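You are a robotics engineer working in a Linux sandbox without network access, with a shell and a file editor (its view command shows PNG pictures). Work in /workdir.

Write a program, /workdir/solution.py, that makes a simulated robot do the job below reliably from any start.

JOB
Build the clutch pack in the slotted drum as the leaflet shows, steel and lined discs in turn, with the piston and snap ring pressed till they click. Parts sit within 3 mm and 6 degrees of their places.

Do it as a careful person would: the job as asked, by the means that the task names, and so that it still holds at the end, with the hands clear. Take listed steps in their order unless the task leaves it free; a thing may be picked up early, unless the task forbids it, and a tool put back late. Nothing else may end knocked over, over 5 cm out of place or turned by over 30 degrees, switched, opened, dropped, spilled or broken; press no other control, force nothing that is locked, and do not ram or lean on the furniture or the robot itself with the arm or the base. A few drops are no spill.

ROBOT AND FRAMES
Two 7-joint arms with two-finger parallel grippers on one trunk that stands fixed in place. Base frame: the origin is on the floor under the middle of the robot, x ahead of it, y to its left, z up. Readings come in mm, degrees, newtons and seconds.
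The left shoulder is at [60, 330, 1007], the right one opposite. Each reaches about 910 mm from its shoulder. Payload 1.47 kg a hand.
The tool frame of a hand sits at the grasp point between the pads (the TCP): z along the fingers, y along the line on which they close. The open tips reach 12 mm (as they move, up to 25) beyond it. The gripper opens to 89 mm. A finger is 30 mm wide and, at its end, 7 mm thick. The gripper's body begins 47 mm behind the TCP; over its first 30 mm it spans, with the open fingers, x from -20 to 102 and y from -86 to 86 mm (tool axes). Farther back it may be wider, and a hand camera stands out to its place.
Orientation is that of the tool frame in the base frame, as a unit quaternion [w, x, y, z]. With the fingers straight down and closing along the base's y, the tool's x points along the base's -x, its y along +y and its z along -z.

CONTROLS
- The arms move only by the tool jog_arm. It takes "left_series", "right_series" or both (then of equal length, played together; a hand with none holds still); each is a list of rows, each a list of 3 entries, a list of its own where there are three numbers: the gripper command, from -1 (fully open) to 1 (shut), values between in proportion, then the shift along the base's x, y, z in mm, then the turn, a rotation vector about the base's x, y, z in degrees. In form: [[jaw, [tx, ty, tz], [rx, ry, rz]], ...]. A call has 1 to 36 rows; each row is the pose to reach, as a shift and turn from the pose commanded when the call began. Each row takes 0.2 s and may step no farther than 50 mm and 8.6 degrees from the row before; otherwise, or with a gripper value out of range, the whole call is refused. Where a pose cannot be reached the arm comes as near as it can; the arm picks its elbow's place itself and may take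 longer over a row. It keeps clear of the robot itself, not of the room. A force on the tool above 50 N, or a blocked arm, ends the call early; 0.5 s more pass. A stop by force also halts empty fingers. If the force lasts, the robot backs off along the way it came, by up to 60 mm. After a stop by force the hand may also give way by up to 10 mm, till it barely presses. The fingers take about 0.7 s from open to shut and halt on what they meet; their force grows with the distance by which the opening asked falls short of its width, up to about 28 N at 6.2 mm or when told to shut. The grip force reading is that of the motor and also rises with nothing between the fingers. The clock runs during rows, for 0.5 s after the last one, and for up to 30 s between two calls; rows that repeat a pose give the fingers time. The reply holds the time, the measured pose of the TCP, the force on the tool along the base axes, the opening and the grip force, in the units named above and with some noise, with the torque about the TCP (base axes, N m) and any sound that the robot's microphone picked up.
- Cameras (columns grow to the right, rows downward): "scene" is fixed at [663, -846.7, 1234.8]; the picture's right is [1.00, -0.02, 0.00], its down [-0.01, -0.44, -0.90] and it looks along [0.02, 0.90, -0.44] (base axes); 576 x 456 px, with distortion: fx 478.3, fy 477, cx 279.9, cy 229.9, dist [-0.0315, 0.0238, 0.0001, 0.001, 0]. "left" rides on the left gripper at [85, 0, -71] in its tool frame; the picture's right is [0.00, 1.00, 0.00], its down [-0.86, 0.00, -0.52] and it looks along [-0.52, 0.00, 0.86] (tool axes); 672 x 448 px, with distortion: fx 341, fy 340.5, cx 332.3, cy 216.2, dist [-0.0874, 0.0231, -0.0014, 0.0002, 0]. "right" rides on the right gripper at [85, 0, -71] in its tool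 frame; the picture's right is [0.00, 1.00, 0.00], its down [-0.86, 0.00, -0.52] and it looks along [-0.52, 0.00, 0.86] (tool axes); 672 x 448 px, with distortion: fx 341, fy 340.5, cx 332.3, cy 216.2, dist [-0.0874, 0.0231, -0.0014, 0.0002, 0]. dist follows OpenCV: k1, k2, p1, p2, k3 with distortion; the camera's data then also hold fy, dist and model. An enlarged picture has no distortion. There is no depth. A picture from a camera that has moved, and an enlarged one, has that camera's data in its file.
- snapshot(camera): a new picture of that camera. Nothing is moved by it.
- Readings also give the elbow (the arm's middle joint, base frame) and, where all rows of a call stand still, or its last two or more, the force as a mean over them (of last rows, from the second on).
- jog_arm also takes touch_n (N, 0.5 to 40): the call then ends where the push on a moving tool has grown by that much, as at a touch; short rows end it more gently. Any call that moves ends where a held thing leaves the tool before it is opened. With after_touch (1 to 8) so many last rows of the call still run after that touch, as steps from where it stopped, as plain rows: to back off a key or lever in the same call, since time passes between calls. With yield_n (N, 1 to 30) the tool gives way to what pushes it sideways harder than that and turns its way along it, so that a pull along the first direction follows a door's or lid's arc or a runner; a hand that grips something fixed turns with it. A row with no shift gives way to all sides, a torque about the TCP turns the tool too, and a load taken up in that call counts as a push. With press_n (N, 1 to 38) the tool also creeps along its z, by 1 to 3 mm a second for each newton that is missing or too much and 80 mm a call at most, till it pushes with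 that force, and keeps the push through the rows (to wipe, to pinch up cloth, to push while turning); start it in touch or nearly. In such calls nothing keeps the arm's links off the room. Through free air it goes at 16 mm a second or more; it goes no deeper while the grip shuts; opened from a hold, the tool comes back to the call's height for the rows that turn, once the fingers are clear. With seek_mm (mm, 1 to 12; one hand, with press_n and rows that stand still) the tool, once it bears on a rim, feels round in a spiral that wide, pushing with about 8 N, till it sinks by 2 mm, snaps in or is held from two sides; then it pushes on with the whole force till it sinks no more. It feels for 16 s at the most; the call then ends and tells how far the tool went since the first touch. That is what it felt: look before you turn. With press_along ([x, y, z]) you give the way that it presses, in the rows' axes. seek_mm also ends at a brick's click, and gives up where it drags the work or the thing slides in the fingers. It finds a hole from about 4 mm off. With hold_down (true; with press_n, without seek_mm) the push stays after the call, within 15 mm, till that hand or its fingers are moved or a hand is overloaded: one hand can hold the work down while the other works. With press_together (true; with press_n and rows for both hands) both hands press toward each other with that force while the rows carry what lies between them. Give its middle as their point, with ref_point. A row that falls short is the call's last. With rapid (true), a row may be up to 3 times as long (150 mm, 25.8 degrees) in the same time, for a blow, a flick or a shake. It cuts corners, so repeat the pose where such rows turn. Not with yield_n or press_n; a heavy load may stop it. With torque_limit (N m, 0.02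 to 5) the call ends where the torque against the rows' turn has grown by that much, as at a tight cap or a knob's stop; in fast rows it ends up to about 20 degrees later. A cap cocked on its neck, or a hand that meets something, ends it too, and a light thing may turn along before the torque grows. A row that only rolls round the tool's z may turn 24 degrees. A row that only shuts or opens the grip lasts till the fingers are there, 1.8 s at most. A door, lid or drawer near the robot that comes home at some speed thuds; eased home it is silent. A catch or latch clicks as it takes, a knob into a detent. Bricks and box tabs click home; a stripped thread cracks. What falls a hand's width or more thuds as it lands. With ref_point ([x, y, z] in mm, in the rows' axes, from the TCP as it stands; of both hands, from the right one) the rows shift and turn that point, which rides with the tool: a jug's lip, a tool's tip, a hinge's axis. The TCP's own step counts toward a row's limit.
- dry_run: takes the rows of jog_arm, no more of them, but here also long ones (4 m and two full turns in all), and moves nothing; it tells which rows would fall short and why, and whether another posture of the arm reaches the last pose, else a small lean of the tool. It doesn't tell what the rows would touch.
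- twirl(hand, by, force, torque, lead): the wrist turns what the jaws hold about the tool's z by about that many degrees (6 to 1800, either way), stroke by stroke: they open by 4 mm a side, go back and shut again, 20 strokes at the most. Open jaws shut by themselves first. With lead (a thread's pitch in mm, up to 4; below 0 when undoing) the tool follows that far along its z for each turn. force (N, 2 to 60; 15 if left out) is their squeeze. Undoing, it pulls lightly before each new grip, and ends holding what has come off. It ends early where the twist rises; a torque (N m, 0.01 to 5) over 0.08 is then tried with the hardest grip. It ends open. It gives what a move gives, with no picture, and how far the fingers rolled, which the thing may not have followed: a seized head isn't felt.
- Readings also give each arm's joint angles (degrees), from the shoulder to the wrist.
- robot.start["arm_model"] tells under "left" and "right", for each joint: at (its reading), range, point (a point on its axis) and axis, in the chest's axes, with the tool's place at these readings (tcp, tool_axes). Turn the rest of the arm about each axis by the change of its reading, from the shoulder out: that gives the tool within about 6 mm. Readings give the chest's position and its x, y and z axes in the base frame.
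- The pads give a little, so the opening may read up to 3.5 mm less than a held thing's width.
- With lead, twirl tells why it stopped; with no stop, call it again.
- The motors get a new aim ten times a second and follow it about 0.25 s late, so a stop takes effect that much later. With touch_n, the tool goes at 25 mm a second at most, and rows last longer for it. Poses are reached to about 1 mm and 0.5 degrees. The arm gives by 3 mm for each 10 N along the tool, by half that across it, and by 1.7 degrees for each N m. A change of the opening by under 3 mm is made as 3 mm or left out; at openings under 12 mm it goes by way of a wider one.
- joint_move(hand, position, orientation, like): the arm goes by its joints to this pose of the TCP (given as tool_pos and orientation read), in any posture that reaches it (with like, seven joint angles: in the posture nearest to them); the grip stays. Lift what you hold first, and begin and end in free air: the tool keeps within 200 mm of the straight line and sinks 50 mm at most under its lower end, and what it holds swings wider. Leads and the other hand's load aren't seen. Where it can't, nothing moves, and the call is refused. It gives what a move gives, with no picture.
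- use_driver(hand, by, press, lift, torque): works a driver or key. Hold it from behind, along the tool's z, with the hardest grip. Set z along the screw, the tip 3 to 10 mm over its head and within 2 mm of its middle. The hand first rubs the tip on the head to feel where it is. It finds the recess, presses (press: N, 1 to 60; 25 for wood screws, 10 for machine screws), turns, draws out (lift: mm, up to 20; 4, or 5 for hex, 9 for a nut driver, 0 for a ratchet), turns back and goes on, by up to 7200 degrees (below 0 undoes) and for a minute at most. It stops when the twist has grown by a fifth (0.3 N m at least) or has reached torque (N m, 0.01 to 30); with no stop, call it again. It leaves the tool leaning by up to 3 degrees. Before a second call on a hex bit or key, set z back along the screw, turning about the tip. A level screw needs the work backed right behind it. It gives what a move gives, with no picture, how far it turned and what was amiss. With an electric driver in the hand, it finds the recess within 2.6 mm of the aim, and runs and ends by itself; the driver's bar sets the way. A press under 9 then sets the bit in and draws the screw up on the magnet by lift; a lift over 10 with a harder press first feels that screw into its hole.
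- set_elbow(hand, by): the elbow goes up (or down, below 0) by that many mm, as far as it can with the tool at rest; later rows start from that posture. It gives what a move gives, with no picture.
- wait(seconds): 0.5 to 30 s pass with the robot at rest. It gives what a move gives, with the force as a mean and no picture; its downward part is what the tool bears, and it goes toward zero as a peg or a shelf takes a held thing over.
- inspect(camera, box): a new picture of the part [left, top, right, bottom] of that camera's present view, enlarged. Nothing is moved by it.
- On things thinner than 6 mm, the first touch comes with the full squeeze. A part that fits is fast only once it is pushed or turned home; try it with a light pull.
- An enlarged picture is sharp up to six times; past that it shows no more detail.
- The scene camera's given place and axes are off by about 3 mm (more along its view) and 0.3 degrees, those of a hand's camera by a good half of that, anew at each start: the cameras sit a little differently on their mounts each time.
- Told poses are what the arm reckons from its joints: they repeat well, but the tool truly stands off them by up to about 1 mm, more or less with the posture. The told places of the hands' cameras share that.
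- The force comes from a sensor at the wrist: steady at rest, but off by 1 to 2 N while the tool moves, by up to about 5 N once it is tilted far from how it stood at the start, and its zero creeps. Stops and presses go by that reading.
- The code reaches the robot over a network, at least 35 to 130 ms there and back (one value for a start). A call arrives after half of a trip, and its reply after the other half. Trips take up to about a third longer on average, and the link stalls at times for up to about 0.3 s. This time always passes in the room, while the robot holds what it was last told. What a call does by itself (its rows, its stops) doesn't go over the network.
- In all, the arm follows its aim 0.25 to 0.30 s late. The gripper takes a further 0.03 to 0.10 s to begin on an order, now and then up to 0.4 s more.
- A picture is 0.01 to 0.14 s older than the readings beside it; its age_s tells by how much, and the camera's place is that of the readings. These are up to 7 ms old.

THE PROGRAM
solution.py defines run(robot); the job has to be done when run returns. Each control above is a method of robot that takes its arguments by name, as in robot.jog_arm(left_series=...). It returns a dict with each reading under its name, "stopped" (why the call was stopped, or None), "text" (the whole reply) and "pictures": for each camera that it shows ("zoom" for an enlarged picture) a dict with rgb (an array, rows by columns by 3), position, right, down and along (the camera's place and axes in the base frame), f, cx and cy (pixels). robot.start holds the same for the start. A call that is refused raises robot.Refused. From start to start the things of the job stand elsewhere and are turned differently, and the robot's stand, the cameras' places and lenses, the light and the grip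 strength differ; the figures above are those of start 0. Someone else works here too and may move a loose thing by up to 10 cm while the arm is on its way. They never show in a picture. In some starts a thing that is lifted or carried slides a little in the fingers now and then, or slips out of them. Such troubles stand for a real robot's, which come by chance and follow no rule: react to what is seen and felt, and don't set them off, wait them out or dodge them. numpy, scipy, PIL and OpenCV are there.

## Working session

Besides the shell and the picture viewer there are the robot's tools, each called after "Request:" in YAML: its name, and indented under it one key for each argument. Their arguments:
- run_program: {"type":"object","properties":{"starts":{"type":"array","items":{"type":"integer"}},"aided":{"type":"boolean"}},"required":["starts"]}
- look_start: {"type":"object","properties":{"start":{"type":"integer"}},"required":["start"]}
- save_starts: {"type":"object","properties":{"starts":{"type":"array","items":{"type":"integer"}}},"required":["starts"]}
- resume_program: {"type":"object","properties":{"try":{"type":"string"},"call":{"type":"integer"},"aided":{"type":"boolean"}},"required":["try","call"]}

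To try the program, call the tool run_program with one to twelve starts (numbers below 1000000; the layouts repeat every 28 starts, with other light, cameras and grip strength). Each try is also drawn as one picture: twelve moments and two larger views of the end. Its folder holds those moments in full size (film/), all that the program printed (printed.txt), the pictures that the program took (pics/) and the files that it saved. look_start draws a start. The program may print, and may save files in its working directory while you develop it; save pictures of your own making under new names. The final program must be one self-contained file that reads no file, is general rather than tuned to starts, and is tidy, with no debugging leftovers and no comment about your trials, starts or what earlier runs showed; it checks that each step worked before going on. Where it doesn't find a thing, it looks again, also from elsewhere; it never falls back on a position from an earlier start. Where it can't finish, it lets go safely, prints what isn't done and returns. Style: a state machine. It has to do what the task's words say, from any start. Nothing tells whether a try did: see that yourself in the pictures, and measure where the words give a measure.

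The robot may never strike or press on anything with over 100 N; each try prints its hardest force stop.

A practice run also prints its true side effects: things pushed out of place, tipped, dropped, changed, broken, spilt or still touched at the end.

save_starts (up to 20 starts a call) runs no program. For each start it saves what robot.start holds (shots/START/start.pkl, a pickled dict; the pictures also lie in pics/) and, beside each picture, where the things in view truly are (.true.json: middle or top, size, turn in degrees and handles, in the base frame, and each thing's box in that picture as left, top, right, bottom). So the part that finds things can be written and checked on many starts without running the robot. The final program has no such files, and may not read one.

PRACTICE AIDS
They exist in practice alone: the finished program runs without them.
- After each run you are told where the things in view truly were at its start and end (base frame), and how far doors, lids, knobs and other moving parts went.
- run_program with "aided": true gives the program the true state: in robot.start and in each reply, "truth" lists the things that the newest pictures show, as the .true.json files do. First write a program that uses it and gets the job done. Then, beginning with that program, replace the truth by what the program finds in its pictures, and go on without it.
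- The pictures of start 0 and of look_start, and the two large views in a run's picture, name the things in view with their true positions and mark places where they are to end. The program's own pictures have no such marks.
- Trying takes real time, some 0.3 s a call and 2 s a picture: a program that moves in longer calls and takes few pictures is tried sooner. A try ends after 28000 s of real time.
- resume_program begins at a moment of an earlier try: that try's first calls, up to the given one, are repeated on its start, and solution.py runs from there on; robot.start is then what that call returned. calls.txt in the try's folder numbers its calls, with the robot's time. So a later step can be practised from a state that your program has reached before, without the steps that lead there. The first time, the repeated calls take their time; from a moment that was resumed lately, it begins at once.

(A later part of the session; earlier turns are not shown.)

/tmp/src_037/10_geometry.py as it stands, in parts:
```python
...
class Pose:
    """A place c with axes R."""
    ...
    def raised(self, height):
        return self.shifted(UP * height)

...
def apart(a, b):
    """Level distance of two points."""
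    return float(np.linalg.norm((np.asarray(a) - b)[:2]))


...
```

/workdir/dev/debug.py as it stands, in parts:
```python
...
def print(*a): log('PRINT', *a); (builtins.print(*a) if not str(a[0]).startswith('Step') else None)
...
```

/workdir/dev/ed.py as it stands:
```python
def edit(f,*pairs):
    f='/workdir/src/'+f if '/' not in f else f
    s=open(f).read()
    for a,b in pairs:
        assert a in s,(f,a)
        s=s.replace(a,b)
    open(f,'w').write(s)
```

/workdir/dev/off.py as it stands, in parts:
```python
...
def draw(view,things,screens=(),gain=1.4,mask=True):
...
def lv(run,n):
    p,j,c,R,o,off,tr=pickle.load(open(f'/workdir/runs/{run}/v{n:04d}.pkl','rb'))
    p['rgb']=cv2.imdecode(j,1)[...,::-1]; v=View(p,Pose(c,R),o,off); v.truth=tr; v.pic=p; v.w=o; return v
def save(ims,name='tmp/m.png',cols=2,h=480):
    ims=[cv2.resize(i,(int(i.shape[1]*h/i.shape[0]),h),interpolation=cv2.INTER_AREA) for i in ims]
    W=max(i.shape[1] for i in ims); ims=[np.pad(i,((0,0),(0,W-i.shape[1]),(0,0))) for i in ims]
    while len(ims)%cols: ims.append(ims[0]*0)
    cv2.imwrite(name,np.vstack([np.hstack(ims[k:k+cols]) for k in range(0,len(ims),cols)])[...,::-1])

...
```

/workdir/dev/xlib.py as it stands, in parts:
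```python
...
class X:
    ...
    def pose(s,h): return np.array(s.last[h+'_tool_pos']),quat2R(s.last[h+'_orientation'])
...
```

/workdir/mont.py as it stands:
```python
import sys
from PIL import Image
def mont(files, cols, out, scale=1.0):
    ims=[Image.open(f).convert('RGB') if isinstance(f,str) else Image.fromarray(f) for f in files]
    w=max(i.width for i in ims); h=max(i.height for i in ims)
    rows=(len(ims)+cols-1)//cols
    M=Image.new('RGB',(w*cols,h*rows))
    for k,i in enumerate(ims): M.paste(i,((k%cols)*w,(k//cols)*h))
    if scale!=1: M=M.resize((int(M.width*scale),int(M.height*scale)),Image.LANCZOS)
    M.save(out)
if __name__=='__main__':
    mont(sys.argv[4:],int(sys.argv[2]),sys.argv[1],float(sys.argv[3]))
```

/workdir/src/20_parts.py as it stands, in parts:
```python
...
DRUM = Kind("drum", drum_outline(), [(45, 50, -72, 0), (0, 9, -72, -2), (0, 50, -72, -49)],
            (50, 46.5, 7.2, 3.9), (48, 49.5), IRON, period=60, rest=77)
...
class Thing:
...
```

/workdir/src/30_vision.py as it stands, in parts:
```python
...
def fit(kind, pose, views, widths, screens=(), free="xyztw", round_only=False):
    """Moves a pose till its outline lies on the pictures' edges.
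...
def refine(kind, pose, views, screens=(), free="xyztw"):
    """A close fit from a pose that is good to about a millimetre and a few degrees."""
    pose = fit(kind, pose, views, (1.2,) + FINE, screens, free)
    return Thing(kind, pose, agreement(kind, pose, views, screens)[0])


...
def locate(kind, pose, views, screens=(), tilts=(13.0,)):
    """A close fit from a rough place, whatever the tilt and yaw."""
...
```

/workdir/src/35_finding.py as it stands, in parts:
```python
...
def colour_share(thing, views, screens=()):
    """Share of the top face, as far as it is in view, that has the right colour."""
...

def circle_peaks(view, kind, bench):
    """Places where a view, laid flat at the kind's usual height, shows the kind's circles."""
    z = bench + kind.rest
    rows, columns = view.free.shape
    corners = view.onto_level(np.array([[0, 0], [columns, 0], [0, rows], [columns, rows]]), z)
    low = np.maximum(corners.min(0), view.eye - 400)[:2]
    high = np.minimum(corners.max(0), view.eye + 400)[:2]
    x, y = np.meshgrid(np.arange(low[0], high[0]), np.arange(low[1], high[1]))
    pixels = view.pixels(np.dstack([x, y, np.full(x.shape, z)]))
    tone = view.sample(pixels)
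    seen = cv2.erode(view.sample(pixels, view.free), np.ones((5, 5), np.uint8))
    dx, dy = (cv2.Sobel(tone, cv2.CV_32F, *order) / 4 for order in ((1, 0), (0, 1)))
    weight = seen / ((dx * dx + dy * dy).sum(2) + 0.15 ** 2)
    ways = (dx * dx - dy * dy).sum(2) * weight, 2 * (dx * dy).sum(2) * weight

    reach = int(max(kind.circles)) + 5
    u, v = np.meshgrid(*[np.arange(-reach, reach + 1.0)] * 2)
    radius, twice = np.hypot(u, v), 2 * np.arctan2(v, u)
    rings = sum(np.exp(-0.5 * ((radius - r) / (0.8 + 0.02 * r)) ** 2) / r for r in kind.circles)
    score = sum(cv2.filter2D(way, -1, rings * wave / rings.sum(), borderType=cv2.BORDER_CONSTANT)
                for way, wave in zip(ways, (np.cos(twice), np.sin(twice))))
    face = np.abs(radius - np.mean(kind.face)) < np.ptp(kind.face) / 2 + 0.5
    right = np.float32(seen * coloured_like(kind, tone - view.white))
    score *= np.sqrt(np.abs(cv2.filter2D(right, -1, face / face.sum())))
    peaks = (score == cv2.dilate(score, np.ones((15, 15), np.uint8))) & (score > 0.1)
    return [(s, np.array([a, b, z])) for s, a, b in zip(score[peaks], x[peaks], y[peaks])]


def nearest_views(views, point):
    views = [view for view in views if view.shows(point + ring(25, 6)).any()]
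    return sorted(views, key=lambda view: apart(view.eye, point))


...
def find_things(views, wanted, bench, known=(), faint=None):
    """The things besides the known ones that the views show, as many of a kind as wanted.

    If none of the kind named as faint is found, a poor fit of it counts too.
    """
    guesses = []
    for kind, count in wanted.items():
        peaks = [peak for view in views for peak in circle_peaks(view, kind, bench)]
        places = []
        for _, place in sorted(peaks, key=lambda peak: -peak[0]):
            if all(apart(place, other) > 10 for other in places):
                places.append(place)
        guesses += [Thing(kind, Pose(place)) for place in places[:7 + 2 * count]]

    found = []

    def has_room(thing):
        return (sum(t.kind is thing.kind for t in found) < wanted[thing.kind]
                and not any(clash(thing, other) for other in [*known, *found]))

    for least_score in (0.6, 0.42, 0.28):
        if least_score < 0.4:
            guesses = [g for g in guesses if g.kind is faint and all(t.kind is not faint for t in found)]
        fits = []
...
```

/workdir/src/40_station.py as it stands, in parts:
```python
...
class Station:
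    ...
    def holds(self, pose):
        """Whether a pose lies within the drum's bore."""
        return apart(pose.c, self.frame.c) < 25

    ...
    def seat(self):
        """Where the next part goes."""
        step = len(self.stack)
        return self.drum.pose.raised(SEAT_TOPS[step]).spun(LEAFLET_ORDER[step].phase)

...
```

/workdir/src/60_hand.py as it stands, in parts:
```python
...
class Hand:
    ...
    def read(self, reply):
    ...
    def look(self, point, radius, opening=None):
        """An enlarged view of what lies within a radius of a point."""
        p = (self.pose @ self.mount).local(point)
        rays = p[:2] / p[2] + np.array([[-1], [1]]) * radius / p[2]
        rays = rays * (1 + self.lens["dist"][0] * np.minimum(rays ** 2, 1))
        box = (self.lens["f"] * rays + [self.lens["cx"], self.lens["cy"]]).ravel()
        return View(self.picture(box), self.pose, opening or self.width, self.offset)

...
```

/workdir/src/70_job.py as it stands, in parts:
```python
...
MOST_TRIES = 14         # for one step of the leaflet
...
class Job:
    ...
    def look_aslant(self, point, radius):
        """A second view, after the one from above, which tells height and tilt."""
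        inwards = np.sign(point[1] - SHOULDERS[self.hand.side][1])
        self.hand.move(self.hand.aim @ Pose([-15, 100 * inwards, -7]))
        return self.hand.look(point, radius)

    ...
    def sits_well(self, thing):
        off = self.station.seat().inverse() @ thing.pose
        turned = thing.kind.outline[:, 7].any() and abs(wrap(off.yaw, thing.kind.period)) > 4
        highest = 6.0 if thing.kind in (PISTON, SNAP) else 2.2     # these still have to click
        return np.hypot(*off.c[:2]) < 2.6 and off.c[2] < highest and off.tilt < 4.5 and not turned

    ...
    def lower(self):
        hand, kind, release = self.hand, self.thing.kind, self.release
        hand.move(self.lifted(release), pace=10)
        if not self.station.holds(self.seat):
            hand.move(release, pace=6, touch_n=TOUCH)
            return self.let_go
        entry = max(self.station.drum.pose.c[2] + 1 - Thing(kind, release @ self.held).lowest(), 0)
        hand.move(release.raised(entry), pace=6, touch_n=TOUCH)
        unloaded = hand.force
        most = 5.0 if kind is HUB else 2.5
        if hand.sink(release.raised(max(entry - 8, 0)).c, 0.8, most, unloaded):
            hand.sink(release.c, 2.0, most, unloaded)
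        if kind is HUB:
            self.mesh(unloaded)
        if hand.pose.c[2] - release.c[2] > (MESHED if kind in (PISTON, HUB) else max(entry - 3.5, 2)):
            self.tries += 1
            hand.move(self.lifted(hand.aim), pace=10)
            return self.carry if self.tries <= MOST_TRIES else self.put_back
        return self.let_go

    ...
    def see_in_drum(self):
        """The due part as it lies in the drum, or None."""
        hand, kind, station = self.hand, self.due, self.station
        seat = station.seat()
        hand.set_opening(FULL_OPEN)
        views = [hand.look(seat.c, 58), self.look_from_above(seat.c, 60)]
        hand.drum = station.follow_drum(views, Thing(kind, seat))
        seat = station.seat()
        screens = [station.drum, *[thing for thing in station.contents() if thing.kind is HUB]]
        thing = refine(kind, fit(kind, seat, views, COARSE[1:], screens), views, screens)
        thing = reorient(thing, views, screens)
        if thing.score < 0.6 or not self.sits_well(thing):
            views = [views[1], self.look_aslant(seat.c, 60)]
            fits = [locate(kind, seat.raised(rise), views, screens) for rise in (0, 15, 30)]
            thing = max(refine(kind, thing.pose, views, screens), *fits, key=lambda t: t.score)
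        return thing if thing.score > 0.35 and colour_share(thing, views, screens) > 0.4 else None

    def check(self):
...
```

```bash
cd /workdir; ls dev; cat dev/build.sh; echo ------; cat dev/debug.py 2>/dev/null | head -150; echo ------; cat dev/chaos.py; echo ------; cat dev/resume.py; echo -----; cat dev/off.py; echo ----; cat dev/show.sh; echo; cat dev/sum.py
```

```text
_r.py
build.sh
chaos.py
debug.py
drift.py
e1.py
e10.py
e2.py
e3.py
e4.py
e5.py
e6.py
e7.py
e8.py
e9.py
ed.py
elib.py
hubz.py
meas.py
mk.sh
mk2.sh
off.py
rect.py
resume.py
scores.py
show.sh
sum.py
surv.py
t1.py
t10.py
t11.py
t12.py
t13.py
t14.py
t15.py
t2.py
t2b.py
t3.py
t4.py
t5.py
t6.py
t7.py
t8.py
t9.py
x1.py
xlib.py
yaws.py
#!/bin/bash
cd /workdir; cat src/*.py > solution.py
if [ "$1" != "final" ]; then cat dev/debug.py >> solution.py; [ -n "$1" ] && cat dev/$1 >> solution.py; fi
cd /tmp && python3 -m py_compile /workdir/solution.py && wc -l /workdir/solution.py
------


# ======== development layer ========
import builtins, pickle, time, traceback
_log = open('log.txt', 'w', buffering=1)
def log(*a): builtins.print(*a, file=_log)
def print(*a): log('PRINT', *a); (builtins.print(*a) if not str(a[0]).startswith('Step') else None)
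np.set_printoptions(precision=1, suppress=True, linewidth=170)
NAMES = {'apply piston': PISTON, 'return spring pack': SPRING, 'needle thrust race': RACE, 'lugged steel disc': STEEL, 'lined disc': LINED, 'thick backing disc': BACKING, 'splined hub': HUB, 'snap ring': SNAP, 'slotted drum': DRUM}
DBG = {'truth': [], 'n': 0, 't': 0, 'views': [], 'pics': 0}
class Spy:
    def __init__(s, r): s.r = r; s.start = r.start; s.Refused = r.Refused
    def __getattr__(s, name):
        def call(**kw):
            rep = getattr(s.r, name)(**kw); DBG['n'] += 1; DBG['last'] = rep; DBG['t'] = rep.get('time', DBG['t'])
            if rep.get('truth') is not None and rep.get('pictures'): DBG['truth'] = rep['truth']
            if name == 'jog_arm':
                h = 'left' if 'left_series' in kw else 'right'
                extra = {k[:14]: str(v)[-170:] for k, v in rep.items() if not k.startswith(('left', 'right', 'chest', 'stopped in')) and k not in ('text', 'pictures', 'truth', 'time') and v is not None}
                opts = {k: v for k, v in kw.items() if 'series' not in k and k != 'press_along'}
                if 'stopped' in extra: extra['stopped'] = 'touch' if 'as much as was asked' in rep['stopped'] else rep['stopped'][8:200]
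                f = np.array(rep[h + '_force']); quiet = np.linalg.norm(f - DBG.get('f', 0)) < 0.7 and abs(rep[h + '_grip_width'] - DBG.get('w', 0)) < 1
                if extra or (opts or len(kw[h + '_series']) == 1) and not quiet:
                    DBG['f'], DBG['w'] = f, rep[h + '_grip_width']
                    log(f"   #{DBG['n']} {h[0]}", *opts, *rep[h + '_tool_pos'], 'F', *rep[h + '_force'], 'w', rep[h + '_grip_width'], 'g', rep[h + '_finger_force'], extra or '')
            return rep
        return call
def vs_truth(t):
    mid = t.pose.world([0, 0, -t.kind.height / 2])
    c = [u for u in DBG['truth'] if NAMES.get(u['name']) is t.kind]
    if not c: return ''
    u = min(c, key=lambda u: np.linalg.norm(mid - u['centre']))
    return f"TRUE {u['centre']} t{u['tilt']} y{u['yaw']:.0f} err {mid - u['centre']}"
def show(t): return 'None' if t is None else f"{t.kind.name[:6]} {t.pose.c} t{t.pose.tilt:.1f} y{t.pose.yaw:.1f} s{t.score:.2f}"
def showg(g):
    if g is None: return 'no grasp'
    return f"{g.side[0]} lean {np.degrees(np.arccos(-g.tool.R[2, 2])):.0f} depth {-g.tool.world([-15, 0, tip_reach(g.meeting)])[2]:.0f} w{g.meeting}{' band' if g.holding == 0 and abs(g.tool.c[0]) + abs(g.tool.c[1]) > 28 else ''} cost {g.cost:.1f}"
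import io
STATES = ('choose', 'examine', 'approach', 'take', 'carry', 'lower', 'let_go', 'check', 'press', 'survey', 'put_back', 'recover', 'nudge')
_states = []
def _make(name): return object.__new__(globals()[name])
class _P(pickle.Pickler):
    def persistent_id(s, o):
        if isinstance(o, Kind): return ('kind', o.name)
        if isinstance(o, Spy): return ('robot', 0)
        if isinstance(o, type) and o.__name__ in ('Pose', 'Thing', 'Grasp', 'Hand', 'Station', 'Job'): return ('cls', o.__name__)
        if isinstance(o, dict) and 'left_tool_pos' in o: return ('zeros', 1)
        if isinstance(o, np.ndarray) and o.size > 1e5: return ('zeros', o.shape)
def dump_state(job):
    f = io.BytesIO(); _P(f).dump(job.__dict__); return f.getvalue()
def load_state(data, robot):
    class U(pickle.Unpickler):
        def persistent_load(s, p):
            return {'kind': lambda n: [k for k in NAMES.values() if k.name == n][0], 'robot': lambda n: robot, 'cls': lambda n: globals()[n], 'zeros': lambda n: np.zeros(n, np.uint8)}[p[0]](p[1])
    return U(io.BytesIO(data)).load()
RESUME = None
def _wrap(name):
    f = getattr(Job, name)
    def g(self, *a):
        state = name not in ('find_in_hand', 'see_in_drum', 'measure_drum')
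        if state: log(f"#{DBG['n']} t={DBG['t']:.0f} {name}")
        if name in STATES: _states.append((DBG['n'], name, dump_state(self))); pickle.dump(_states, open('states.pkl', 'wb'))
        before = self.thing and self.thing.pose
        t0 = time.process_time(); r = f(self, *a); cpu = time.process_time() - t0
        if name == 'survey' and self.station: log('   ', *[f"{t.kind.name[:4]}{self.station.frame.local(t.pose.c).round().astype(int).tolist()}t{t.pose.tilt:.0f}s{t.score:.2f}".replace(' ','') for t in self.loose])
        if name == 'prepare': log('   ', [h.offset for h in self.hands.values()])
        if name == 'measure_drum': log('    drum', r, [(h.drum.c, round(h.drum.yaw, 1)) for h in self.hands.values() if h.drum], self.station and round(self.station.frame.yaw, 2))
        pass
        if name == 'examine': log('   ', show(self.thing), vs_truth(self.thing), showg(self.grasp), f'dir {heading((self.thing.pose @ self.grasp.tool).R[:, 0]):.0f}' if self.grasp else '')
        if name == 'approach': log('    close', self.thing.kind.name[:4], self.thing.pose.c - before.c, round(self.thing.pose.yaw - before.yaw, 1), vs_truth(self.thing).split('err')[-1])
        if name == 'find_in_hand':
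            if self.held is None: log('    NOT HELD', vs_truth(Thing(self.thing.kind, self.hand.pose @ a[0])))
            else:
                d = self.grasp.tool @ self.held; t = Thing(self.thing.kind, self.hand.pose @ self.held)
                log('    held', d.c, turn_between(np.eye(3), d.R), f's{agreement(t.kind, t.pose, [r])[0]:.2f} tilt {t.pose.tilt:.1f} yaw {t.pose.yaw:.1f}', vs_truth(t))
        if name == 'carry' and self.release is not None and self.held is not None: log(f"    drop {(self.release @ self.held).c[2] - self.seat.c[2]:.1f} dir {heading(self.release.R[:, 0]):.0f} to", self.release.c)
        if name == 'see_in_drum':
            log('    seen', show(r), r and (r.pose.c - self.station.seat().c), vs_truth(r or Thing(self.due, self.station.seat())))
        if name == 'press': log('    pressed', r.__name__)
        if cpu > 4: log(f'    cpu {cpu:.0f}')
        return r
    g.__name__ = name; setattr(Job, name, g)
for _n in [n for n, f in vars(Job).items() if callable(f) and n not in ('__init__', 'run', 'lifted', 'travel', 'use', 'park', 'look_from_above', 'look_aslant', 'drum_shift', 'sits_well')]: _wrap(_n)
_fd = Station.follow_drum
def _follow(self, views, part):
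    a = self.drum.pose; b = _fd(self, views, part); screens = [part, *self.contents()]
    log('    drum', b.c, f'y{b.yaw:.1f}', 'moved', b.c - a.c if b is not a else 'REJECTED', 's%.2f n%d' % agreement(DRUM, b, views, screens), vs_truth(self.drum)[:36])
    return b
Station.follow_drum = _follow
_play = Hand.play
def _pl(self, poses, **o):
    r = _play(self, poses, **o); rep = DBG['last']
    d = self.pose.c - poses[-1].c
    if not rep.get('stopped') and 'press_n' not in o and (self.stopped or np.linalg.norm(d) > 1.5 + 1.2 * np.linalg.norm(self.force)):
        log(f"    #{DBG['n']} ASTRAY", self.aim is not poses[-1], d, turn_between(poses[-1].R, self.pose.R), f'stretch {stretch(self.side, poses[-1].c, poses[-1].R):.0f}', rep[self.side + '_joint angles'], rep[self.side + '_elbow'], [l for l in rep['text'].split('\n') if not l.startswith(('left_', 'right_', 'chest', 'time', 'left joints', 'right joints'))])
    return r
Hand.play = _pl
_View = View.__init__
def _view(self, picture, tool=None, opening=FULL_OPEN, offset=np.zeros(3)):
    _View(self, picture, tool, opening, offset)
    p = {k: v for k, v in picture.items() if k != 'rgb'}
    pickle.dump((p, cv2.imencode('.jpg', self.rgb[..., ::-1], [1, 96])[1], tool.c, tool.R, opening, offset, DBG['truth']), open(f"v{DBG['n']:04d}.pkl", 'wb'))
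View.__init__ = _view
def run(robot):
    t0 = time.time(); job = Job(Spy(robot))
    if RESUME:
        DBG['n'], name, data = min(RESUME, key=lambda r: sum(np.linalg.norm(h.pose.c - job.hands[s].pose.c) + np.abs(h.force - job.hands[s].force).sum() for s, h in load_state(r[2], None)['hands'].items()))
        old = load_state(data, job.hands['left'].robot)
        for side, h in old['hands'].items(): h.__dict__ = {**job.hands[side].__dict__, **h.__dict__}
        DBG['last'] = robot.start
        job.__dict__.update(old); job.prepare = getattr(job, name)
    try: job.run()
    except Exception: log(traceback.format_exc()); raise
    log('real', round(time.time() - t0), 'cpu', round(time.process_time()))
------

_travel = Job.travel
_rng = {}
def _chaos(self, goal):
    if self.held is not None and self.release is not None:
        if not _rng:
            _rng['r'] = r = np.random.default_rng(int(abs(self.hands['left'].robot.start['left_tool_pos'][0] * 100)))
            _rng['steps'] = set(r.choice(14, 3, replace=False).tolist())
        step = len(self.station.stack)
        if step in _rng['steps'] and self.station.holds(self.seat):
            _rng['steps'].remove(step); share = _rng['r'].uniform(0, 1.15)
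            a, b = self.lifted(self.hand.aim), self.lifted(goal); share = min(share, 1)
            self.hand.move(a, Pose(a.c + share * (b.c - a.c), turn(share * turn_between(a.R, b.R)) @ a.R), pace=28)
            log(f'    CHAOS {self.thing.kind.name[:5]} {share:.2f}', self.station.frame.local((self.hand.pose @ self.held).c))
            self.hand.set_opening(self.grasp.leaving); self.hand.set_opening(self.grasp.holding)
    return _travel(self, goal)
Job.travel = _chaos
------
"""resume.py RUN:CALL[:state] ... [extra.py]"""
import sys,pickle,subprocess
out=[];extra=''
for a in sys.argv[1:]:
    if a.endswith('.py'): extra=open('/workdir/dev/'+a).read(); continue
    run,call,*name=a.split(':')
    S=pickle.load(open(f'/workdir/runs/{run}/states.pkl','rb'))
    out.append([s for s in S if s[0]==int(call) and (not name or s[1]==name[0])][0]); print(out[-1][:2])
open('/workdir/dev/_r.py','w').write(f'RESUME = {out!r}\n'+extra)
subprocess.run(['bash','/workdir/dev/build.sh','_r.py'])
-----
import sys,glob,pickle,time,os; sys.path.insert(0,'/workdir')
from mont import mont
for _f in sorted(glob.glob('/workdir/src/*.py')): exec(compile(open(_f).read(),_f,'exec'))
np.set_printoptions(precision=2,suppress=True,linewidth=170)
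def _pose(st,h):
    q=st[h+'_orientation']; return Pose(st[h+'_tool_pos'],Rotation.from_quat([q[1],q[2],q[3],q[0]]).as_matrix())
def load_view(f,off=None):
    d=pickle.load(open(f,'rb')); st=d['state']; pic=d['pic']
    h=min(('left','right'),key=lambda h:np.linalg.norm(np.array(st[h+'_tool_pos'])-pic['position']))
    v=View(pic,_pose(st,h),st[h+'_grip_width'],np.zeros(3) if off is None else off[h]); v.hand=h; v.pic=pic; v.w=st[h+'_grip_width']; return v
NAMES={'apply piston':PISTON,'return spring pack':SPRING,'needle thrust race':RACE,'lugged steel disc':STEEL,'lined disc':LINED,'thick backing disc':BACKING,'splined hub':HUB,'snap ring':SNAP,'slotted drum':DRUM}
def draw(view,things,screens=(),gain=1.4,mask=True):
    im=np.clip(255*(view.rgb/255.)**(1/gain),0,255).astype(np.uint8).copy()
    if mask:
        e=cv2.morphologyEx(view.free,cv2.MORPH_GRADIENT,np.ones((2,2),np.uint8))>0; im[e]=(255,0,255)
    for t in things:
        p,_,tell=visible_edges(t.kind,t.pose,view,screens)
        for (u,v),k in zip(view.pixels(p),tell): cv2.circle(im,(int(u*8),int(v*8)),7,(0,255,255) if k else (0,255,0),-1,cv2.LINE_AA,3)
        u,v=view.pixels(t.pose.c); cv2.putText(im,f'{t.kind.name[:5]} {t.score:.2f}',(int(u)-30,int(v)),0,.45,(255,60,60),1)
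    return im
RUNS=sorted(glob.glob('/workdir/runs/010_start*'))+['/workdir/runs/009_start8']

def lv(run,n):
    p,j,c,R,o,off,tr=pickle.load(open(f'/workdir/runs/{run}/v{n:04d}.pkl','rb'))
    p['rgb']=cv2.imdecode(j,1)[...,::-1]; v=View(p,Pose(c,R),o,off); v.truth=tr; v.pic=p; v.w=o; return v
def save(ims,name='tmp/m.png',cols=2,h=480):
    ims=[cv2.resize(i,(int(i.shape[1]*h/i.shape[0]),h),interpolation=cv2.INTER_AREA) for i in ims]
    W=max(i.shape[1] for i in ims); ims=[np.pad(i,((0,0),(0,W-i.shape[1]),(0,0))) for i in ims]
    while len(ims)%cols: ims.append(ims[0]*0)
    cv2.imwrite(name,np.vstack([np.hstack(ims[k:k+cols]) for k in range(0,len(ims),cols)])[...,::-1])

import io
def ls(run,call,name=None):
    S=pickle.load(open(f'/workdir/runs/{run}/states.pkl','rb'))
    data=[s for s in S if s[0]==call and name in (None,s[1])][0][2]
    class U(pickle.Unpickler):
        def persistent_load(s,p): return {'kind':lambda n:[k for k in NAMES.values() if k.name==n][0],'robot':lambda n:None,'cls':lambda n:globals()[n],'zeros':lambda n:np.zeros(n,np.uint8)}[p[0]](p[1])
    j=object.__new__(Job); j.__dict__.update(U(io.BytesIO(data)).load()); return j
----
#!/bin/bash
# show.sh run from to
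sed -n "$2,$3p" /workdir/runs/$1/log.txt | cut -c1-150 | grep -v "cpu\|choose\|step_done\|PRINT Step\|let_go\| take$\| examine$\|^    drum.*moved \[" | sed 's/ TRUE / T/; s/\.0,/,/g; s/\.0\]/]/g; s/^ *//'

import sys,glob,re
import numpy as np
for d in sorted(glob.glob(f'/workdir/runs/{sys.argv[1]}_start*'),key=lambda d:int(d.split('start')[1])):
    L=open(d+'/log.txt').read().split('\n'); out=[]; kind='';step=0; last=None; st=''
    for l in L:
        m=re.match(r'#(\d+) t=(\d+) (\w+)',l)
        if m:
            n,st=m[1],m[3]
            if st in('survey','put_back','recover','give_up','nudge'): out.append(f'{st}#{n}')
            if st=='carry' and last=='lower': out.append(f'RELOWER#{n}')
            if st=='choose' and last in('check','examine','take','approach'): out.append(f'{last}>choose#{n}')
            if st=='examine' and last=='take': out.append(f'RETAKE#{n}')
            if st=='choose' and last=='let_go': out.append(f'aside:{kind}')
            if st=='mesh': t0=int(m[2])
            if last=='mesh': out.append(f'mesh{int(m[2])-t0}s')
            last=st
        m=re.match(r'    (\w+).*lean (\d+) depth (\d+)',l)
        if m: kind=m[1]; g=f'{m[2]}/{m[3]}'; prev=None
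        if 'Step' in l: step=int(l.split()[2][:-1])
        m=re.match(r'    held \[(.*?)\] \[(.*?)\]',l)
        if m:
            v=np.array((m[1]+' '+m[2]).split(),float)
            dv=v-(prev if prev is not None else 0)
            if np.linalg.norm(dv[:3])>(2.8 if prev is None else 2) or np.linalg.norm(dv[3:])>4: out.append(f"{'off' if prev is None else 'SLID'}:{kind}{g}#{n}{np.round(dv).astype(int).tolist()}".replace(' ',''))
            prev=v
        if 'NOT HELD' in l: out.append(f'NOTHELD:{kind}{g}#{n}')
        if 'pressed' in l and 'step_done' not in l: out.append(f'NOCLICK#{n}')
        if 'Traceback' in l or 'Refused' in l: out.append('CRASH')
        if 'CHAOS' in l: out.append('CHAOS:'+l.split()[1]+re.search(r' (\d\.\d\d) ',l)[1]+f'#{n}')
    print(d.split('/')[-1],f'steps {step}',' '.join(out[1:])[:600])
```

```bash
cd /workdir; python3 dev/sum.py 043; ls runs | tail -12; ls runs/043_start92 | head
```

```text
043_start84 steps 10 CHAOS:pisto0.58#47 NOTHELD:piston9/12#47 recover#52 survey#59 survey#470 CHAOS:lined0.74#532 NOTHELD:lined21/8#532 recover#537 survey#544 NOTHELD:hub0/12#574 recover#576 survey#583 survey#601 survey#619 survey#637 give_up#655
043_start85 steps 10 CHAOS:lined0.60#259 NOTHELD:lined21/8#259 recover#264 survey#271 CHAOS:steel0.32#486 NOTHELD:steel27/5#486 recover#491 survey#498 survey#548 aside:hub survey#583 survey#602 survey#620 survey#638 give_up#656
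043_start86 steps 14 CHAOS:pisto0.14#45 NOTHELD:piston21/12#45 recover#50 survey#57 CHAOS:lined0.15#287 NOTHELD:lined12/5#287 recover#292 survey#299 CHAOS:steel0.48#519 NOTHELD:steel27/5#519 recover#524 survey#531 mesh0s
043_start89 steps 6 check>choose#204 nudge#204 recover#208 CHAOS:lined0.81#351 NOTHELD:lined15/6#351 recover#356 survey#363 check>choose#427 survey#480 approach>choose#504 survey#508 RELOWER#552 SLID:lined15/6#552[1,0,1,6,-3,0] RELOWER#567 RELOWER#582 RELOWER#596 RELOWER#612 RELOWER#625 RELOWER#640 RELOWER#658 put_back#671 aside:lined give_up#675
043_start92 steps 5 aside:piston CHAOS:steel0.85#307 NOTHELD:steel30/5#307 recover#312 survey#319 check>choose#382 RELOWER#405 SLID:steel3/6#405[1,0,2,0,0,0] RELOWER#418 RELOWER#432 RELOWER#448 RELOWER#467 RELOWER#482 RELOWER#497 RELOWER#515 RELOWER#533 RELOWER#547 RELOWER#560 put_back#573 aside:steel give_up#578
043_start94 steps 14 SLID:thrust9/7#168[0,2,2,2,0,0] CHAOS:steel1.00#369 NOTHELD:steel27/5#369 recover#374 CHAOS:lined1.00#392 NOTHELD:lined12/5#392 recover#397 CHAOS:lined0.20#448 NOTHELD:lined12/5#448 recover#453 survey#460 mesh12s
043_start96 steps 12 CHAOS:pisto0.22#45 NOTHELD:piston18/12#45 recover#50 survey#57 survey#476 CHAOS:steel1.00#505 NOTHELD:steel27/5#505 recover#510 aside:hub CHAOS:hub0.90#612 NOTHELD:hub12/12#612 recover#617 survey#624 survey#643 survey#661 survey#679 give_up#697
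043_start97 steps 14 RELOWER#71 SLID:piston21/11#71[0,0,0,0,-7,0] put_back#73 aside:piston NOTHELD:spring9/8#174 recover#176 survey#183 CHAOS:steel0.06#297 NOTHELD:steel27/5#297 recover#302 survey#309 CHAOS:lined1.00#381 NOTHELD:lined12/5#381 recover#386 off:steel27/5#397[-1,0,3,0,0,0] CHAOS:steel0.52#402 NOTHELD:steel27/5#402 recover#407 survey#414 NOTHELD:steel33/5#438 take>choose#446 mesh0s SLID:snap24/5#752[0,-1,-1,-4,1,-2]
041_start65
041_start66
041_start67
042_start58
043_start84
043_start85
043_start86
043_start89
043_start92
043_start94
043_start96
043_start97
calls.txt
film
film.png
log.txt
pics
printed.txt
solution.py
states.pkl
v0003.pkl
v0006.pkl
```

```bash
cd /workdir; cat > /tmp/a.py <<'E'
exec(open('/workdir/dev/off.py').read())
ims=[]
for run,lo,hi in (('043_start92',312,320),('043_start96',617,625),('043_start84',537,545),('043_start89',356,364)):
    fs=sorted(int(f[-8:-4]) for f in glob.glob(f'/workdir/runs/{run}/v*.pkl'))
    fs=[f for f in fs if lo<=f<hi]; print(run,fs)
    for f in fs[:3]:
        v=lv(run,f); ims.append(draw(v,[],mask=False))
    print([(u['name'],u['centre'],u['tilt']) for u in v.truth if abs(u['centre'][0]-745)<110 and u['centre'][2]>780])
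save(ims,cols=3,h=330)
E
python3 /tmp/a.py
```

```text
043_start92 [312, 315, 317, 319]
[('return spring pack', [746.0, -151.0, 788.0], 0), ('needle thrust race', [745.0, -150.0, 796.0], 0), ('lugged steel disc', [724.0, -128.0, 828.0], 0), ('lined disc', [744.0, -151.0, 801.0], 0), ('lugged steel disc', [744.0, -150.0, 798.0], 0), ('apply piston', [745.0, -151.0, 788.0], 0), ('slotted drum', [745.0, -150.0, 791.0], 0)]
043_start96 [617, 620, 622, 624]
[('return spring pack', [745.0, -51.0, 789.0], 0), ('needle thrust race', [745.0, -51.0, 796.0], 0), ('lugged steel disc', [746.0, -50.0, 803.0], 0), ('lined disc', [746.0, -50.0, 815.0], 0), ('lugged steel disc', [745.0, -50.0, 798.0], 0), ('lined disc', [745.0, -50.0, 801.0], 0), ('lugged steel disc', [745.0, -51.0, 813.0], 0), ('lined disc', [746.0, -50.0, 810.0], 0), ('lugged steel disc', [745.0, -50.0, 808.0], 0), ('lined disc', [746.0, -50.0, 805.0], 0), ('thick backing disc', [745.0, -50.0, 818.0], 0), ('splined hub', [731.0, -50.0, 840.0], 7), ('apply piston', [745.0, -50.0, 788.0], 0), ('slotted drum', [745.0, -50.0, 791.0], 0)]
043_start84 [537, 540, 542, 544]
[('return spring pack', [745.0, 50.0, 789.0], 0), ('needle thrust race', [745.0, 50.0, 796.0], 0), ('lugged steel disc', [745.0, 50.0, 798.0], 0), ('lined disc', [745.0, 49.0, 805.0], 0), ('lugged steel disc', [746.0, 50.0, 813.0], 0), ('lined disc', [745.0, 50.0, 801.0], 0), ('lugged steel disc', [745.0, 50.0, 808.0], 0), ('lined disc', [745.0, 50.0, 810.0], 0), ('lugged steel disc', [745.0, 49.0, 803.0], 0), ('lined disc', [747.0, -18.0, 790.0], 65), ('apply piston', [745.0, 50.0, 788.0], 0), ('slotted drum', [745.0, 50.0, 791.0], 0)]
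043_start89 [356, 359, 361, 363]
[('return spring pack', [744.0, 0.0, 789.0], 0), ('needle thrust race', [745.0, 0.0, 796.0], 0), ('lugged steel disc', [745.0, 0.0, 803.0], 0), ('lined disc', [717.0, -42.0, 796.0], 68), ('lugged steel disc', [745.0, -1.0, 798.0], 0), ('lined disc', [744.0, -1.0, 801.0], 0), ('apply piston', [745.0, 0.0, 788.0], 0), ('slotted drum', [745.0, 0.0, 791.0], 0)]
```

View /workdir/tmp/m.png

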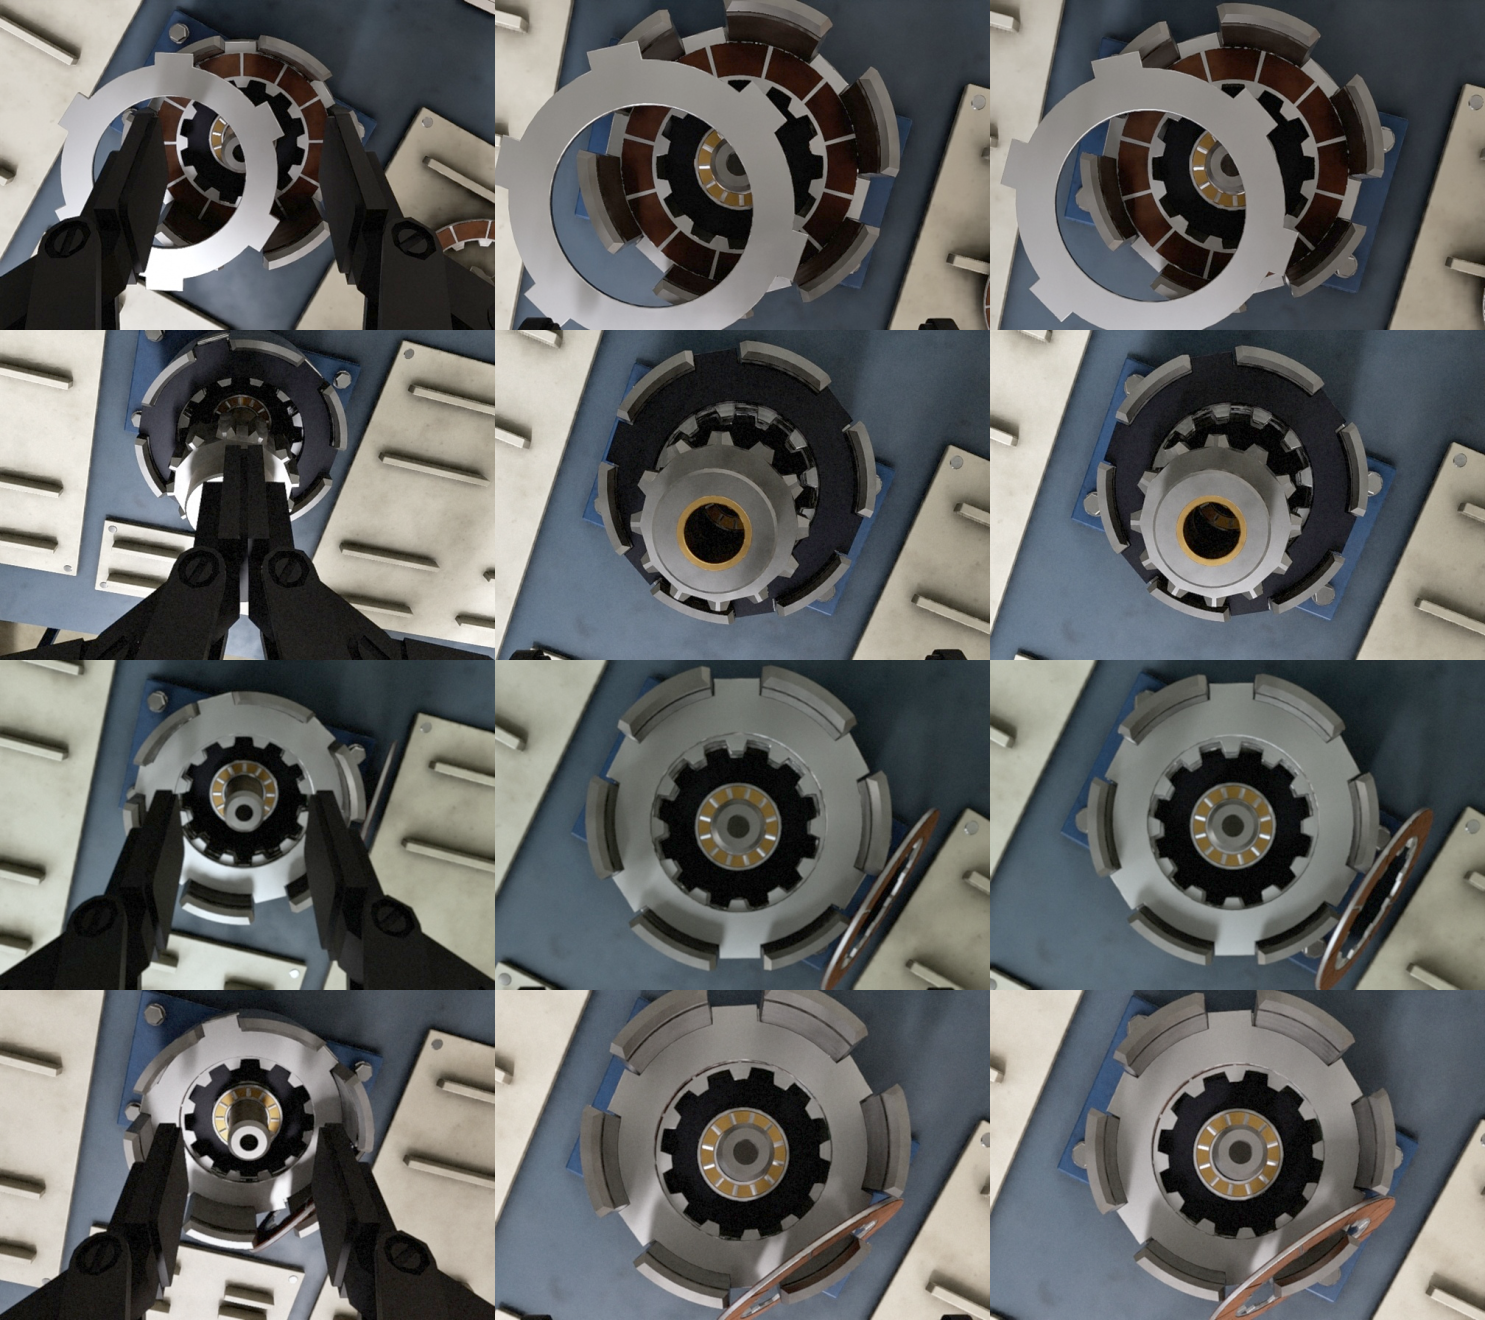

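```bash
cd /workdir; grep -l "left the tool" runs/0*/log.txt | while read f; do echo "== $f"; grep -n -B3 -A2 "left the tool" $f | cut -c1-190 | grep -v "^--" | head -14; done | head -150; ls -d runs/0[2-4]*_start* | wc -l
```

```text
== runs/025_start3/log.txt
14-   #570 l 747.6 -55.2 842.6 F 0.2 -1.3 7.5 w 72.9 g 1.3 
15-   #571 l 748.3 -55.8 842.4 F -0.2 -0.9 8.4 w 74.1 g 2.3 
16-   #572 l 747.9 -55.4 843.3 F 0.6 -1.9 8.1 w 70.5 g 0.1 
17:   #573 l 748.0 -56.5 844.5 F -2.0 0.3 3.5 w 66.9 g 0.8 {'stopped': 'in row 1 (left hand): the held thing left the tool; the commanded pose is now the measured one'}
18-    #575 ASTRAY False [ 1.   0.8 -2.5] [ 0.2 -0.1 -0.3] stretch 598 [25.8, 52.4, 5.1, 68.6, -7.4, 28.2, 3.4] [296.0, 210.9, 1143.8] []
19-#575 t=781 check
== runs/037_start31/log.txt
15-   #43 l 703.8 385.1 794.1 F -0.3 0.2 0.1 w 33.6 g 28.1 
16-    held [-0.   0.2 -1.3] [ 0.3  0.7 -0.1] s0.78 tilt 7.1 yaw -1.0 TRUE [709.0, 385.0, 797.0] t7 y135 err [-0.3  1.  -0.6]
17-#45 t=107 carry
18:   #46 l 704.0 382.9 881.8 F 0.3 -0.2 -0.1 w 0.0 g 21.4 {'stopped': 'in row 5 (left hand): the held thing left the tool; the commanded pose is now the measured one'}
19-    NOT HELD TRUE [710.0, 405.0, 769.0] t7 y152 err [ -1.4 -21.5  86.7]
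20-#47 t=108 recover
== runs/040_start38/log.txt
21-#792 t=1162 take
22-   #794 r touch_n 618.5 -475.5 779.5 F -0.2 -0.3 2.3 w 18.7 g 0.0 
23-   #795 r 619.4 -475.8 780.7 F -0.2 0.2 4.5 w 0.0 g 22.1 
24:   #796 r 618.0 -475.4 790.0 F 0.4 0.0 -0.2 w 0.0 g 22.5 {'stopped': 'in row 3 (right hand): the held thing left the tool; the commanded pose is now the measured one'}
25-   #798 r 618.4 -475.1 782.2 F 1.6 -0.3 -0.3 w 18.7 g 0.2 
26-#799 t=1171 choose
32-#805 t=1203 take
33-   #807 r touch_n 681.0 -478.3 779.4 F -0.8 0.2 2.7 w 18.3 g 0.6 
34-   #808 r 681.4 -478.6 780.4 F 0.9 0.2 4.0 w 0.0 g 21.8 
35:   #809 r 680.3 -477.8 789.2 F 0.3 0.4 -0.5 w 0.0 g 23.0 {'stopped': 'in row 3 (right hand): the held thing left the tool; the commanded pose is now the measured one'}
36-   #811 r 680.5 -477.7 781.4 F 0.0 -0.1 -0.2 w 18.7 g 0.0 
37-#812 t=1211 choose
== runs/041_start60/log.txt
13-#40 t=100 take
14-   #42 l touch_n 649.5 254.7 798.7 F 0.2 0.1 -0.3 w 42.2 g 0.1 
15-   #43 l 650.0 255.0 799.1 F 0.8 0.6 -0.1 w 33.8 g 28.2 
16:   #44 l 649.6 254.8 827.0 F 0.1 0.1 -0.4 w 0.0 g 22.1 {'stopped': 'in row 6 (left hand): the held thing left the tool; the commanded pose is now the measured one'}
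17-   #46 l 650.7 255.0 800.3 F -2.2 1.4 5.4 w 38.8 g 0.1 
18-#47 t=112 choose
== runs/043_start84/log.txt
318-   #572 r 700.4 -331.9 799.9 F 0.3 0.6 0.1 w 37.9 g 27.8 
319-    held [ 1.  -0.   0.4] [-0.9 -0.3 -0.6] s0.68 tilt 0.4 yaw -3.9 TRUE [700.0, -331.0, 798.0] t0 y41 err [ 1.9 -0.2  1.7]
320-#574 t=826 carry
321:   #575 r 666.6 -205.1 885.8 F -0.2 -0.3 -0.7 w 0.0 g 22.9 {'stopped': 'in row 13 (right hand): the held thing left the tool; the commanded pose is now the measured one'}
322-    NOT HELD TRUE [678.0, -152.0, 770.0] t180 y-60 err [-10.4 -52.9  87.7]
323-#576 t=830 recover
== runs/043_start97/log.txt
103-   #172 r 586.8 -12.8 785.6 F 0.6 -0.7 0.3 w 58.7 g 27.2 
104-    held [-0.6  0.1 -0.8] [0.2 1.4 0.2] s0.69 tilt 1.4 yaw 0.4 TRUE [590.0, -11.0, 794.0] t0 y-90 err [-0.7  0.2 -0.8]
105-#174 t=286 carry
106:   #175 r 587.3 -12.9 866.4 F -0.2 -0.2 -0.5 w 0.0 g 22.1 {'stopped': 'in row 4 (right hand): the held thing left the tool; the commanded pose is now the measured one'}
107-    NOT HELD TRUE [590.0, -12.0, 766.0] t0 y-97 err [-0.2  0.2 80. ]
108-#176 t=288 recover
69
```

```bash
cd /workdir; cat dev/ed.py; cat > /tmp/e.py <<'E'
import sys; sys.path.insert(0,'/workdir/dev')
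from ed import edit
edit('35_finding.py',
('''def circle_peaks(view, kind, bench):
    """Places where a view, laid flat at the kind's usual height, shows the kind's circles."""
    z = bench + kind.rest
''','''def circle_peaks(view, kind, z):
    """Places, with their scores, where a view laid flat at a height shows the kind's circles."""
'''),
('''def nearest_views(''','''def likely_places(views, kind, z, count):
    """The best places at which the views show a kind's circles at about a height."""
    peaks, places = [peak for view in views for peak in circle_peaks(view, kind, z)], []
    for _, place in sorted(peaks, key=lambda peak: -peak[0]):
        if all(apart(place, other.c) > 10 for other in places):
            places.append(Pose(place))
    return places[:count]


def nearest_views('''),
('''    guesses = []
    for kind, count in wanted.items():
        peaks = [peak for view in views for peak in circle_peaks(view, kind, bench)]
        places = []
        for _, place in sorted(peaks, key=lambda peak: -peak[0]):
            if all(apart(place, other) > 10 for other in places):
                places.append(place)
        guesses += [Thing(kind, Pose(place)) for place in places[:7 + 2 * count]]

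    found = []
''','''    guesses = [Thing(kind, place) for kind, count in wanted.items()
               for place in likely_places(views, kind, bench + kind.rest, 7 + 2 * count)]
    found = []
'''))
edit('40_station.py',
('''        """Whether a pose lies within the drum's bore."""
        return apart(pose.c, self.frame.c) < 25''','''        """Whether a pose lies in the drum or on it."""
        return apart(pose.c, self.frame.c) < DRUM.radius'''))
edit('70_job.py',
('''        if thing.score < 0.6 or not self.sits_well(thing):
            views = [views[1], self.look_aslant(seat.c, 60)]
            fits = [locate(kind, seat.raised(rise), views, screens) for rise in (0, 15, 30)]
            thing = max(refine(kind, thing.pose, views, screens), *fits, key=lambda t: t.score)
        return thing if thing.score > 0.35 and colour_share(thing, views, screens) > 0.4 else None
''','''        if thing.score > 0.6 and self.sits_well(thing) and colour_share(thing, views, screens) > 0.4:
            return thing
        radius = kind.radius + 40
        views = [hand.look(seat.c, radius), self.look_aslant(seat.c, radius)]
        starts = [seat.raised(rise) for rise in (0, 15, 30)]
        for z in (seat.c[2] + 5, station.frame.c[2] + kind.height):
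            starts += filter(station.holds, likely_places(views, kind, z, 2))
        fits = [locate(kind, start, views, screens) for start in starts]
        fits = [fit for fit in (refine(kind, thing.pose, views, screens), *fits)
                if fit.score > 0.35 and colour_share(fit, views, screens) > 0.4]
        return max(fits, key=lambda fit: fit.score, default=None)
'''),
('''            return self.carry if self.tries <= MOST_TRIES else self.put_back''',
'''            return self.carry if self.tries % 3 else self.put_back'''))
E
python3 /tmp/e.py && python3 dev/resume.py 043_start92:312:recover 043_start96:617:recover
```

```text
def edit(f,*pairs):
    f='/workdir/src/'+f if '/' not in f else f
    s=open(f).read()
    for a,b in pairs:
        assert a in s,(f,a)
        s=s.replace(a,b)
    open(f,'w').write(s)
1672 /workdir/solution.py
(312, 'recover')
(617, 'recover')
```

Request:
resume_program:
  try: "043_start92"
  call: 312
  aided: true

```text
start 92: the program ran to its end; ended at 911 s after 374 calls; force stops 0; side effects: none; picture: runs/044_start92/film.png
truly, at the start (base frame, mm): return spring pack middle [598.0, -129.0, 765.0], turned -91.0 degrees; needle thrust race middle [590.0, -192.0, 764.0], turned -90.0 degrees; lugged steel disc middle [607.0, 3.0, 763.0], turned -52.0 degrees; lined disc middle [620.0, -300.0, 763.0], turned -87.0 degrees; lugged steel disc middle [773.0, -19.0, 761.0], turned -68.0 degrees; lined disc middle [729.0, -319.0, 762.0], turned -95.0 degrees; lugged steel disc middle [620.0, 130.0, 763.0], turned -54.0 degrees; lined disc middle [620.0, -430.0, 763.0], turned -84.0 degrees; lugged steel disc middle [754.0, 130.0, 763.0], turned -62.0 degrees; lined disc middle [757.0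, -437.0, 763.0], turned -92.0 degrees; thick backing disc middle [636.0, 274.0, 762.0], turned -65.0 degrees; splined hub middle [710.0, -323.0, 777.0], turned 9.0 degrees; apply piston middle [766.0, 153.0, 773.0], turned 91.0 degrees; snap ring middle [620.0, -557.0, 763.0], turned -92.0 degrees; slotted drum middle [745.0, -150.0, 791.0], turned -90.0 degrees
truly, at the end (base frame, mm): lugged steel disc middle [745.0, -150.0, 803.0], turned -92.0 degrees; lined disc middle [745.0, -150.0, 801.0], turned -92.0 degrees; lugged steel disc middle [744.0, -150.0, 798.0], turned -32.0 degrees; lined disc middle [745.0, -150.0, 815.0], turned -4.0 degrees; lugged steel disc middle [745.0, -150.0, 813.0], turned -93.0 degrees; lined disc middle [745.0, -150.0, 810.0], turned -64.0 degrees; lugged steel disc middle [745.0, -150.0, 808.0], turned -93.0 degrees; lined disc middle [745.0, -150.0, 805.0], turned -64.0 degrees; thick backing disc middle [745.0, -150.0, 818.0], turned -93.0 degrees; splined hub middle [745.0, -150.0, 814.0], turned 27.0 degrees; apply piston middle [745.0, -150.0, 788.0], turned 59.0 degrees; snap ring middle [745.0, -150.0, 822.0], turned -92.0 degrees; slotted drum middle [745.0, -150.0, 791.0], turned -92.0 degrees
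```

Request:
resume_program:
  try: "043_start96"
  call: 617
  aided: true

```text
start 96: the program ran to its end; ended at 1117 s after 133 calls; force stops 0; side effects: none; picture: runs/045_start96/film.png
truly, at the start (base frame, mm): return spring pack middle [593.0, -28.0, 766.0], turned -94.0 degrees; needle thrust race middle [590.0, -92.0, 764.0], turned -90.0 degrees; lugged steel disc middle [620.0, 100.0, 763.0], turned -57.0 degrees; lined disc middle [619.0, -199.0, 773.0], turned -84.0 degrees; lugged steel disc middle [755.0, 100.0, 763.0], turned -65.0 degrees; lined disc middle [752.0, -189.0, 763.0], turned -93.0 degrees; lugged steel disc middle [618.0, 238.0, 763.0], turned -41.0 degrees; lined disc middle [617.0, -328.0, 763.0], turned -87.0 degrees; lugged steel disc middle [755.0, 230.0, 763.0], turned -62.0 degrees; lined disc middle [754.0, -311.0, 763.0], turned -92.0 degrees; thick backing disc middle [604.0, 367.0, 764.0], turned -54.0 degrees; splined hub middle [571.0, -213.0, 775.0], turned -83.0 degrees; apply piston middle [590.0, 246.0, 773.0], turned -65.0 degrees; snap ring middle [673.0, -444.0, 760.0], turned -85.0 degrees; slotted drum middle [745.0, -50.0, 791.0], turned -90.0 degrees
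truly, at the end (base frame, mm): return spring pack middle [745.0, -51.0, 789.0], turned -96.0 degrees; lugged steel disc middle [745.0, -50.0, 803.0], turned -88.0 degrees; lined disc middle [745.0, -51.0, 815.0], turned -88.0 degrees; lugged steel disc middle [745.0, -51.0, 798.0], turned -89.0 degrees; lined disc middle [745.0, -50.0, 801.0], turned -88.0 degrees; lugged steel disc middle [745.0, -51.0, 813.0], turned -89.0 degrees; lined disc middle [745.0, -51.0, 810.0], turned -58.0 degrees; lugged steel disc middle [745.0, -51.0, 808.0], turned -89.0 degrees; lined disc middle [745.0, -51.0, 805.0], turned -88.0 degrees; thick backing disc middle [745.0, -51.0, 818.0], turned -89.0 degrees; splined hub middle [745.0, -51.0, 814.0], turned -87.0 degrees; apply piston middle [745.0, -50.0, 788.0], turned -89.0 degrees; snap ring middle [745.0, -50.0, 822.0], turned -90.0 degrees
```

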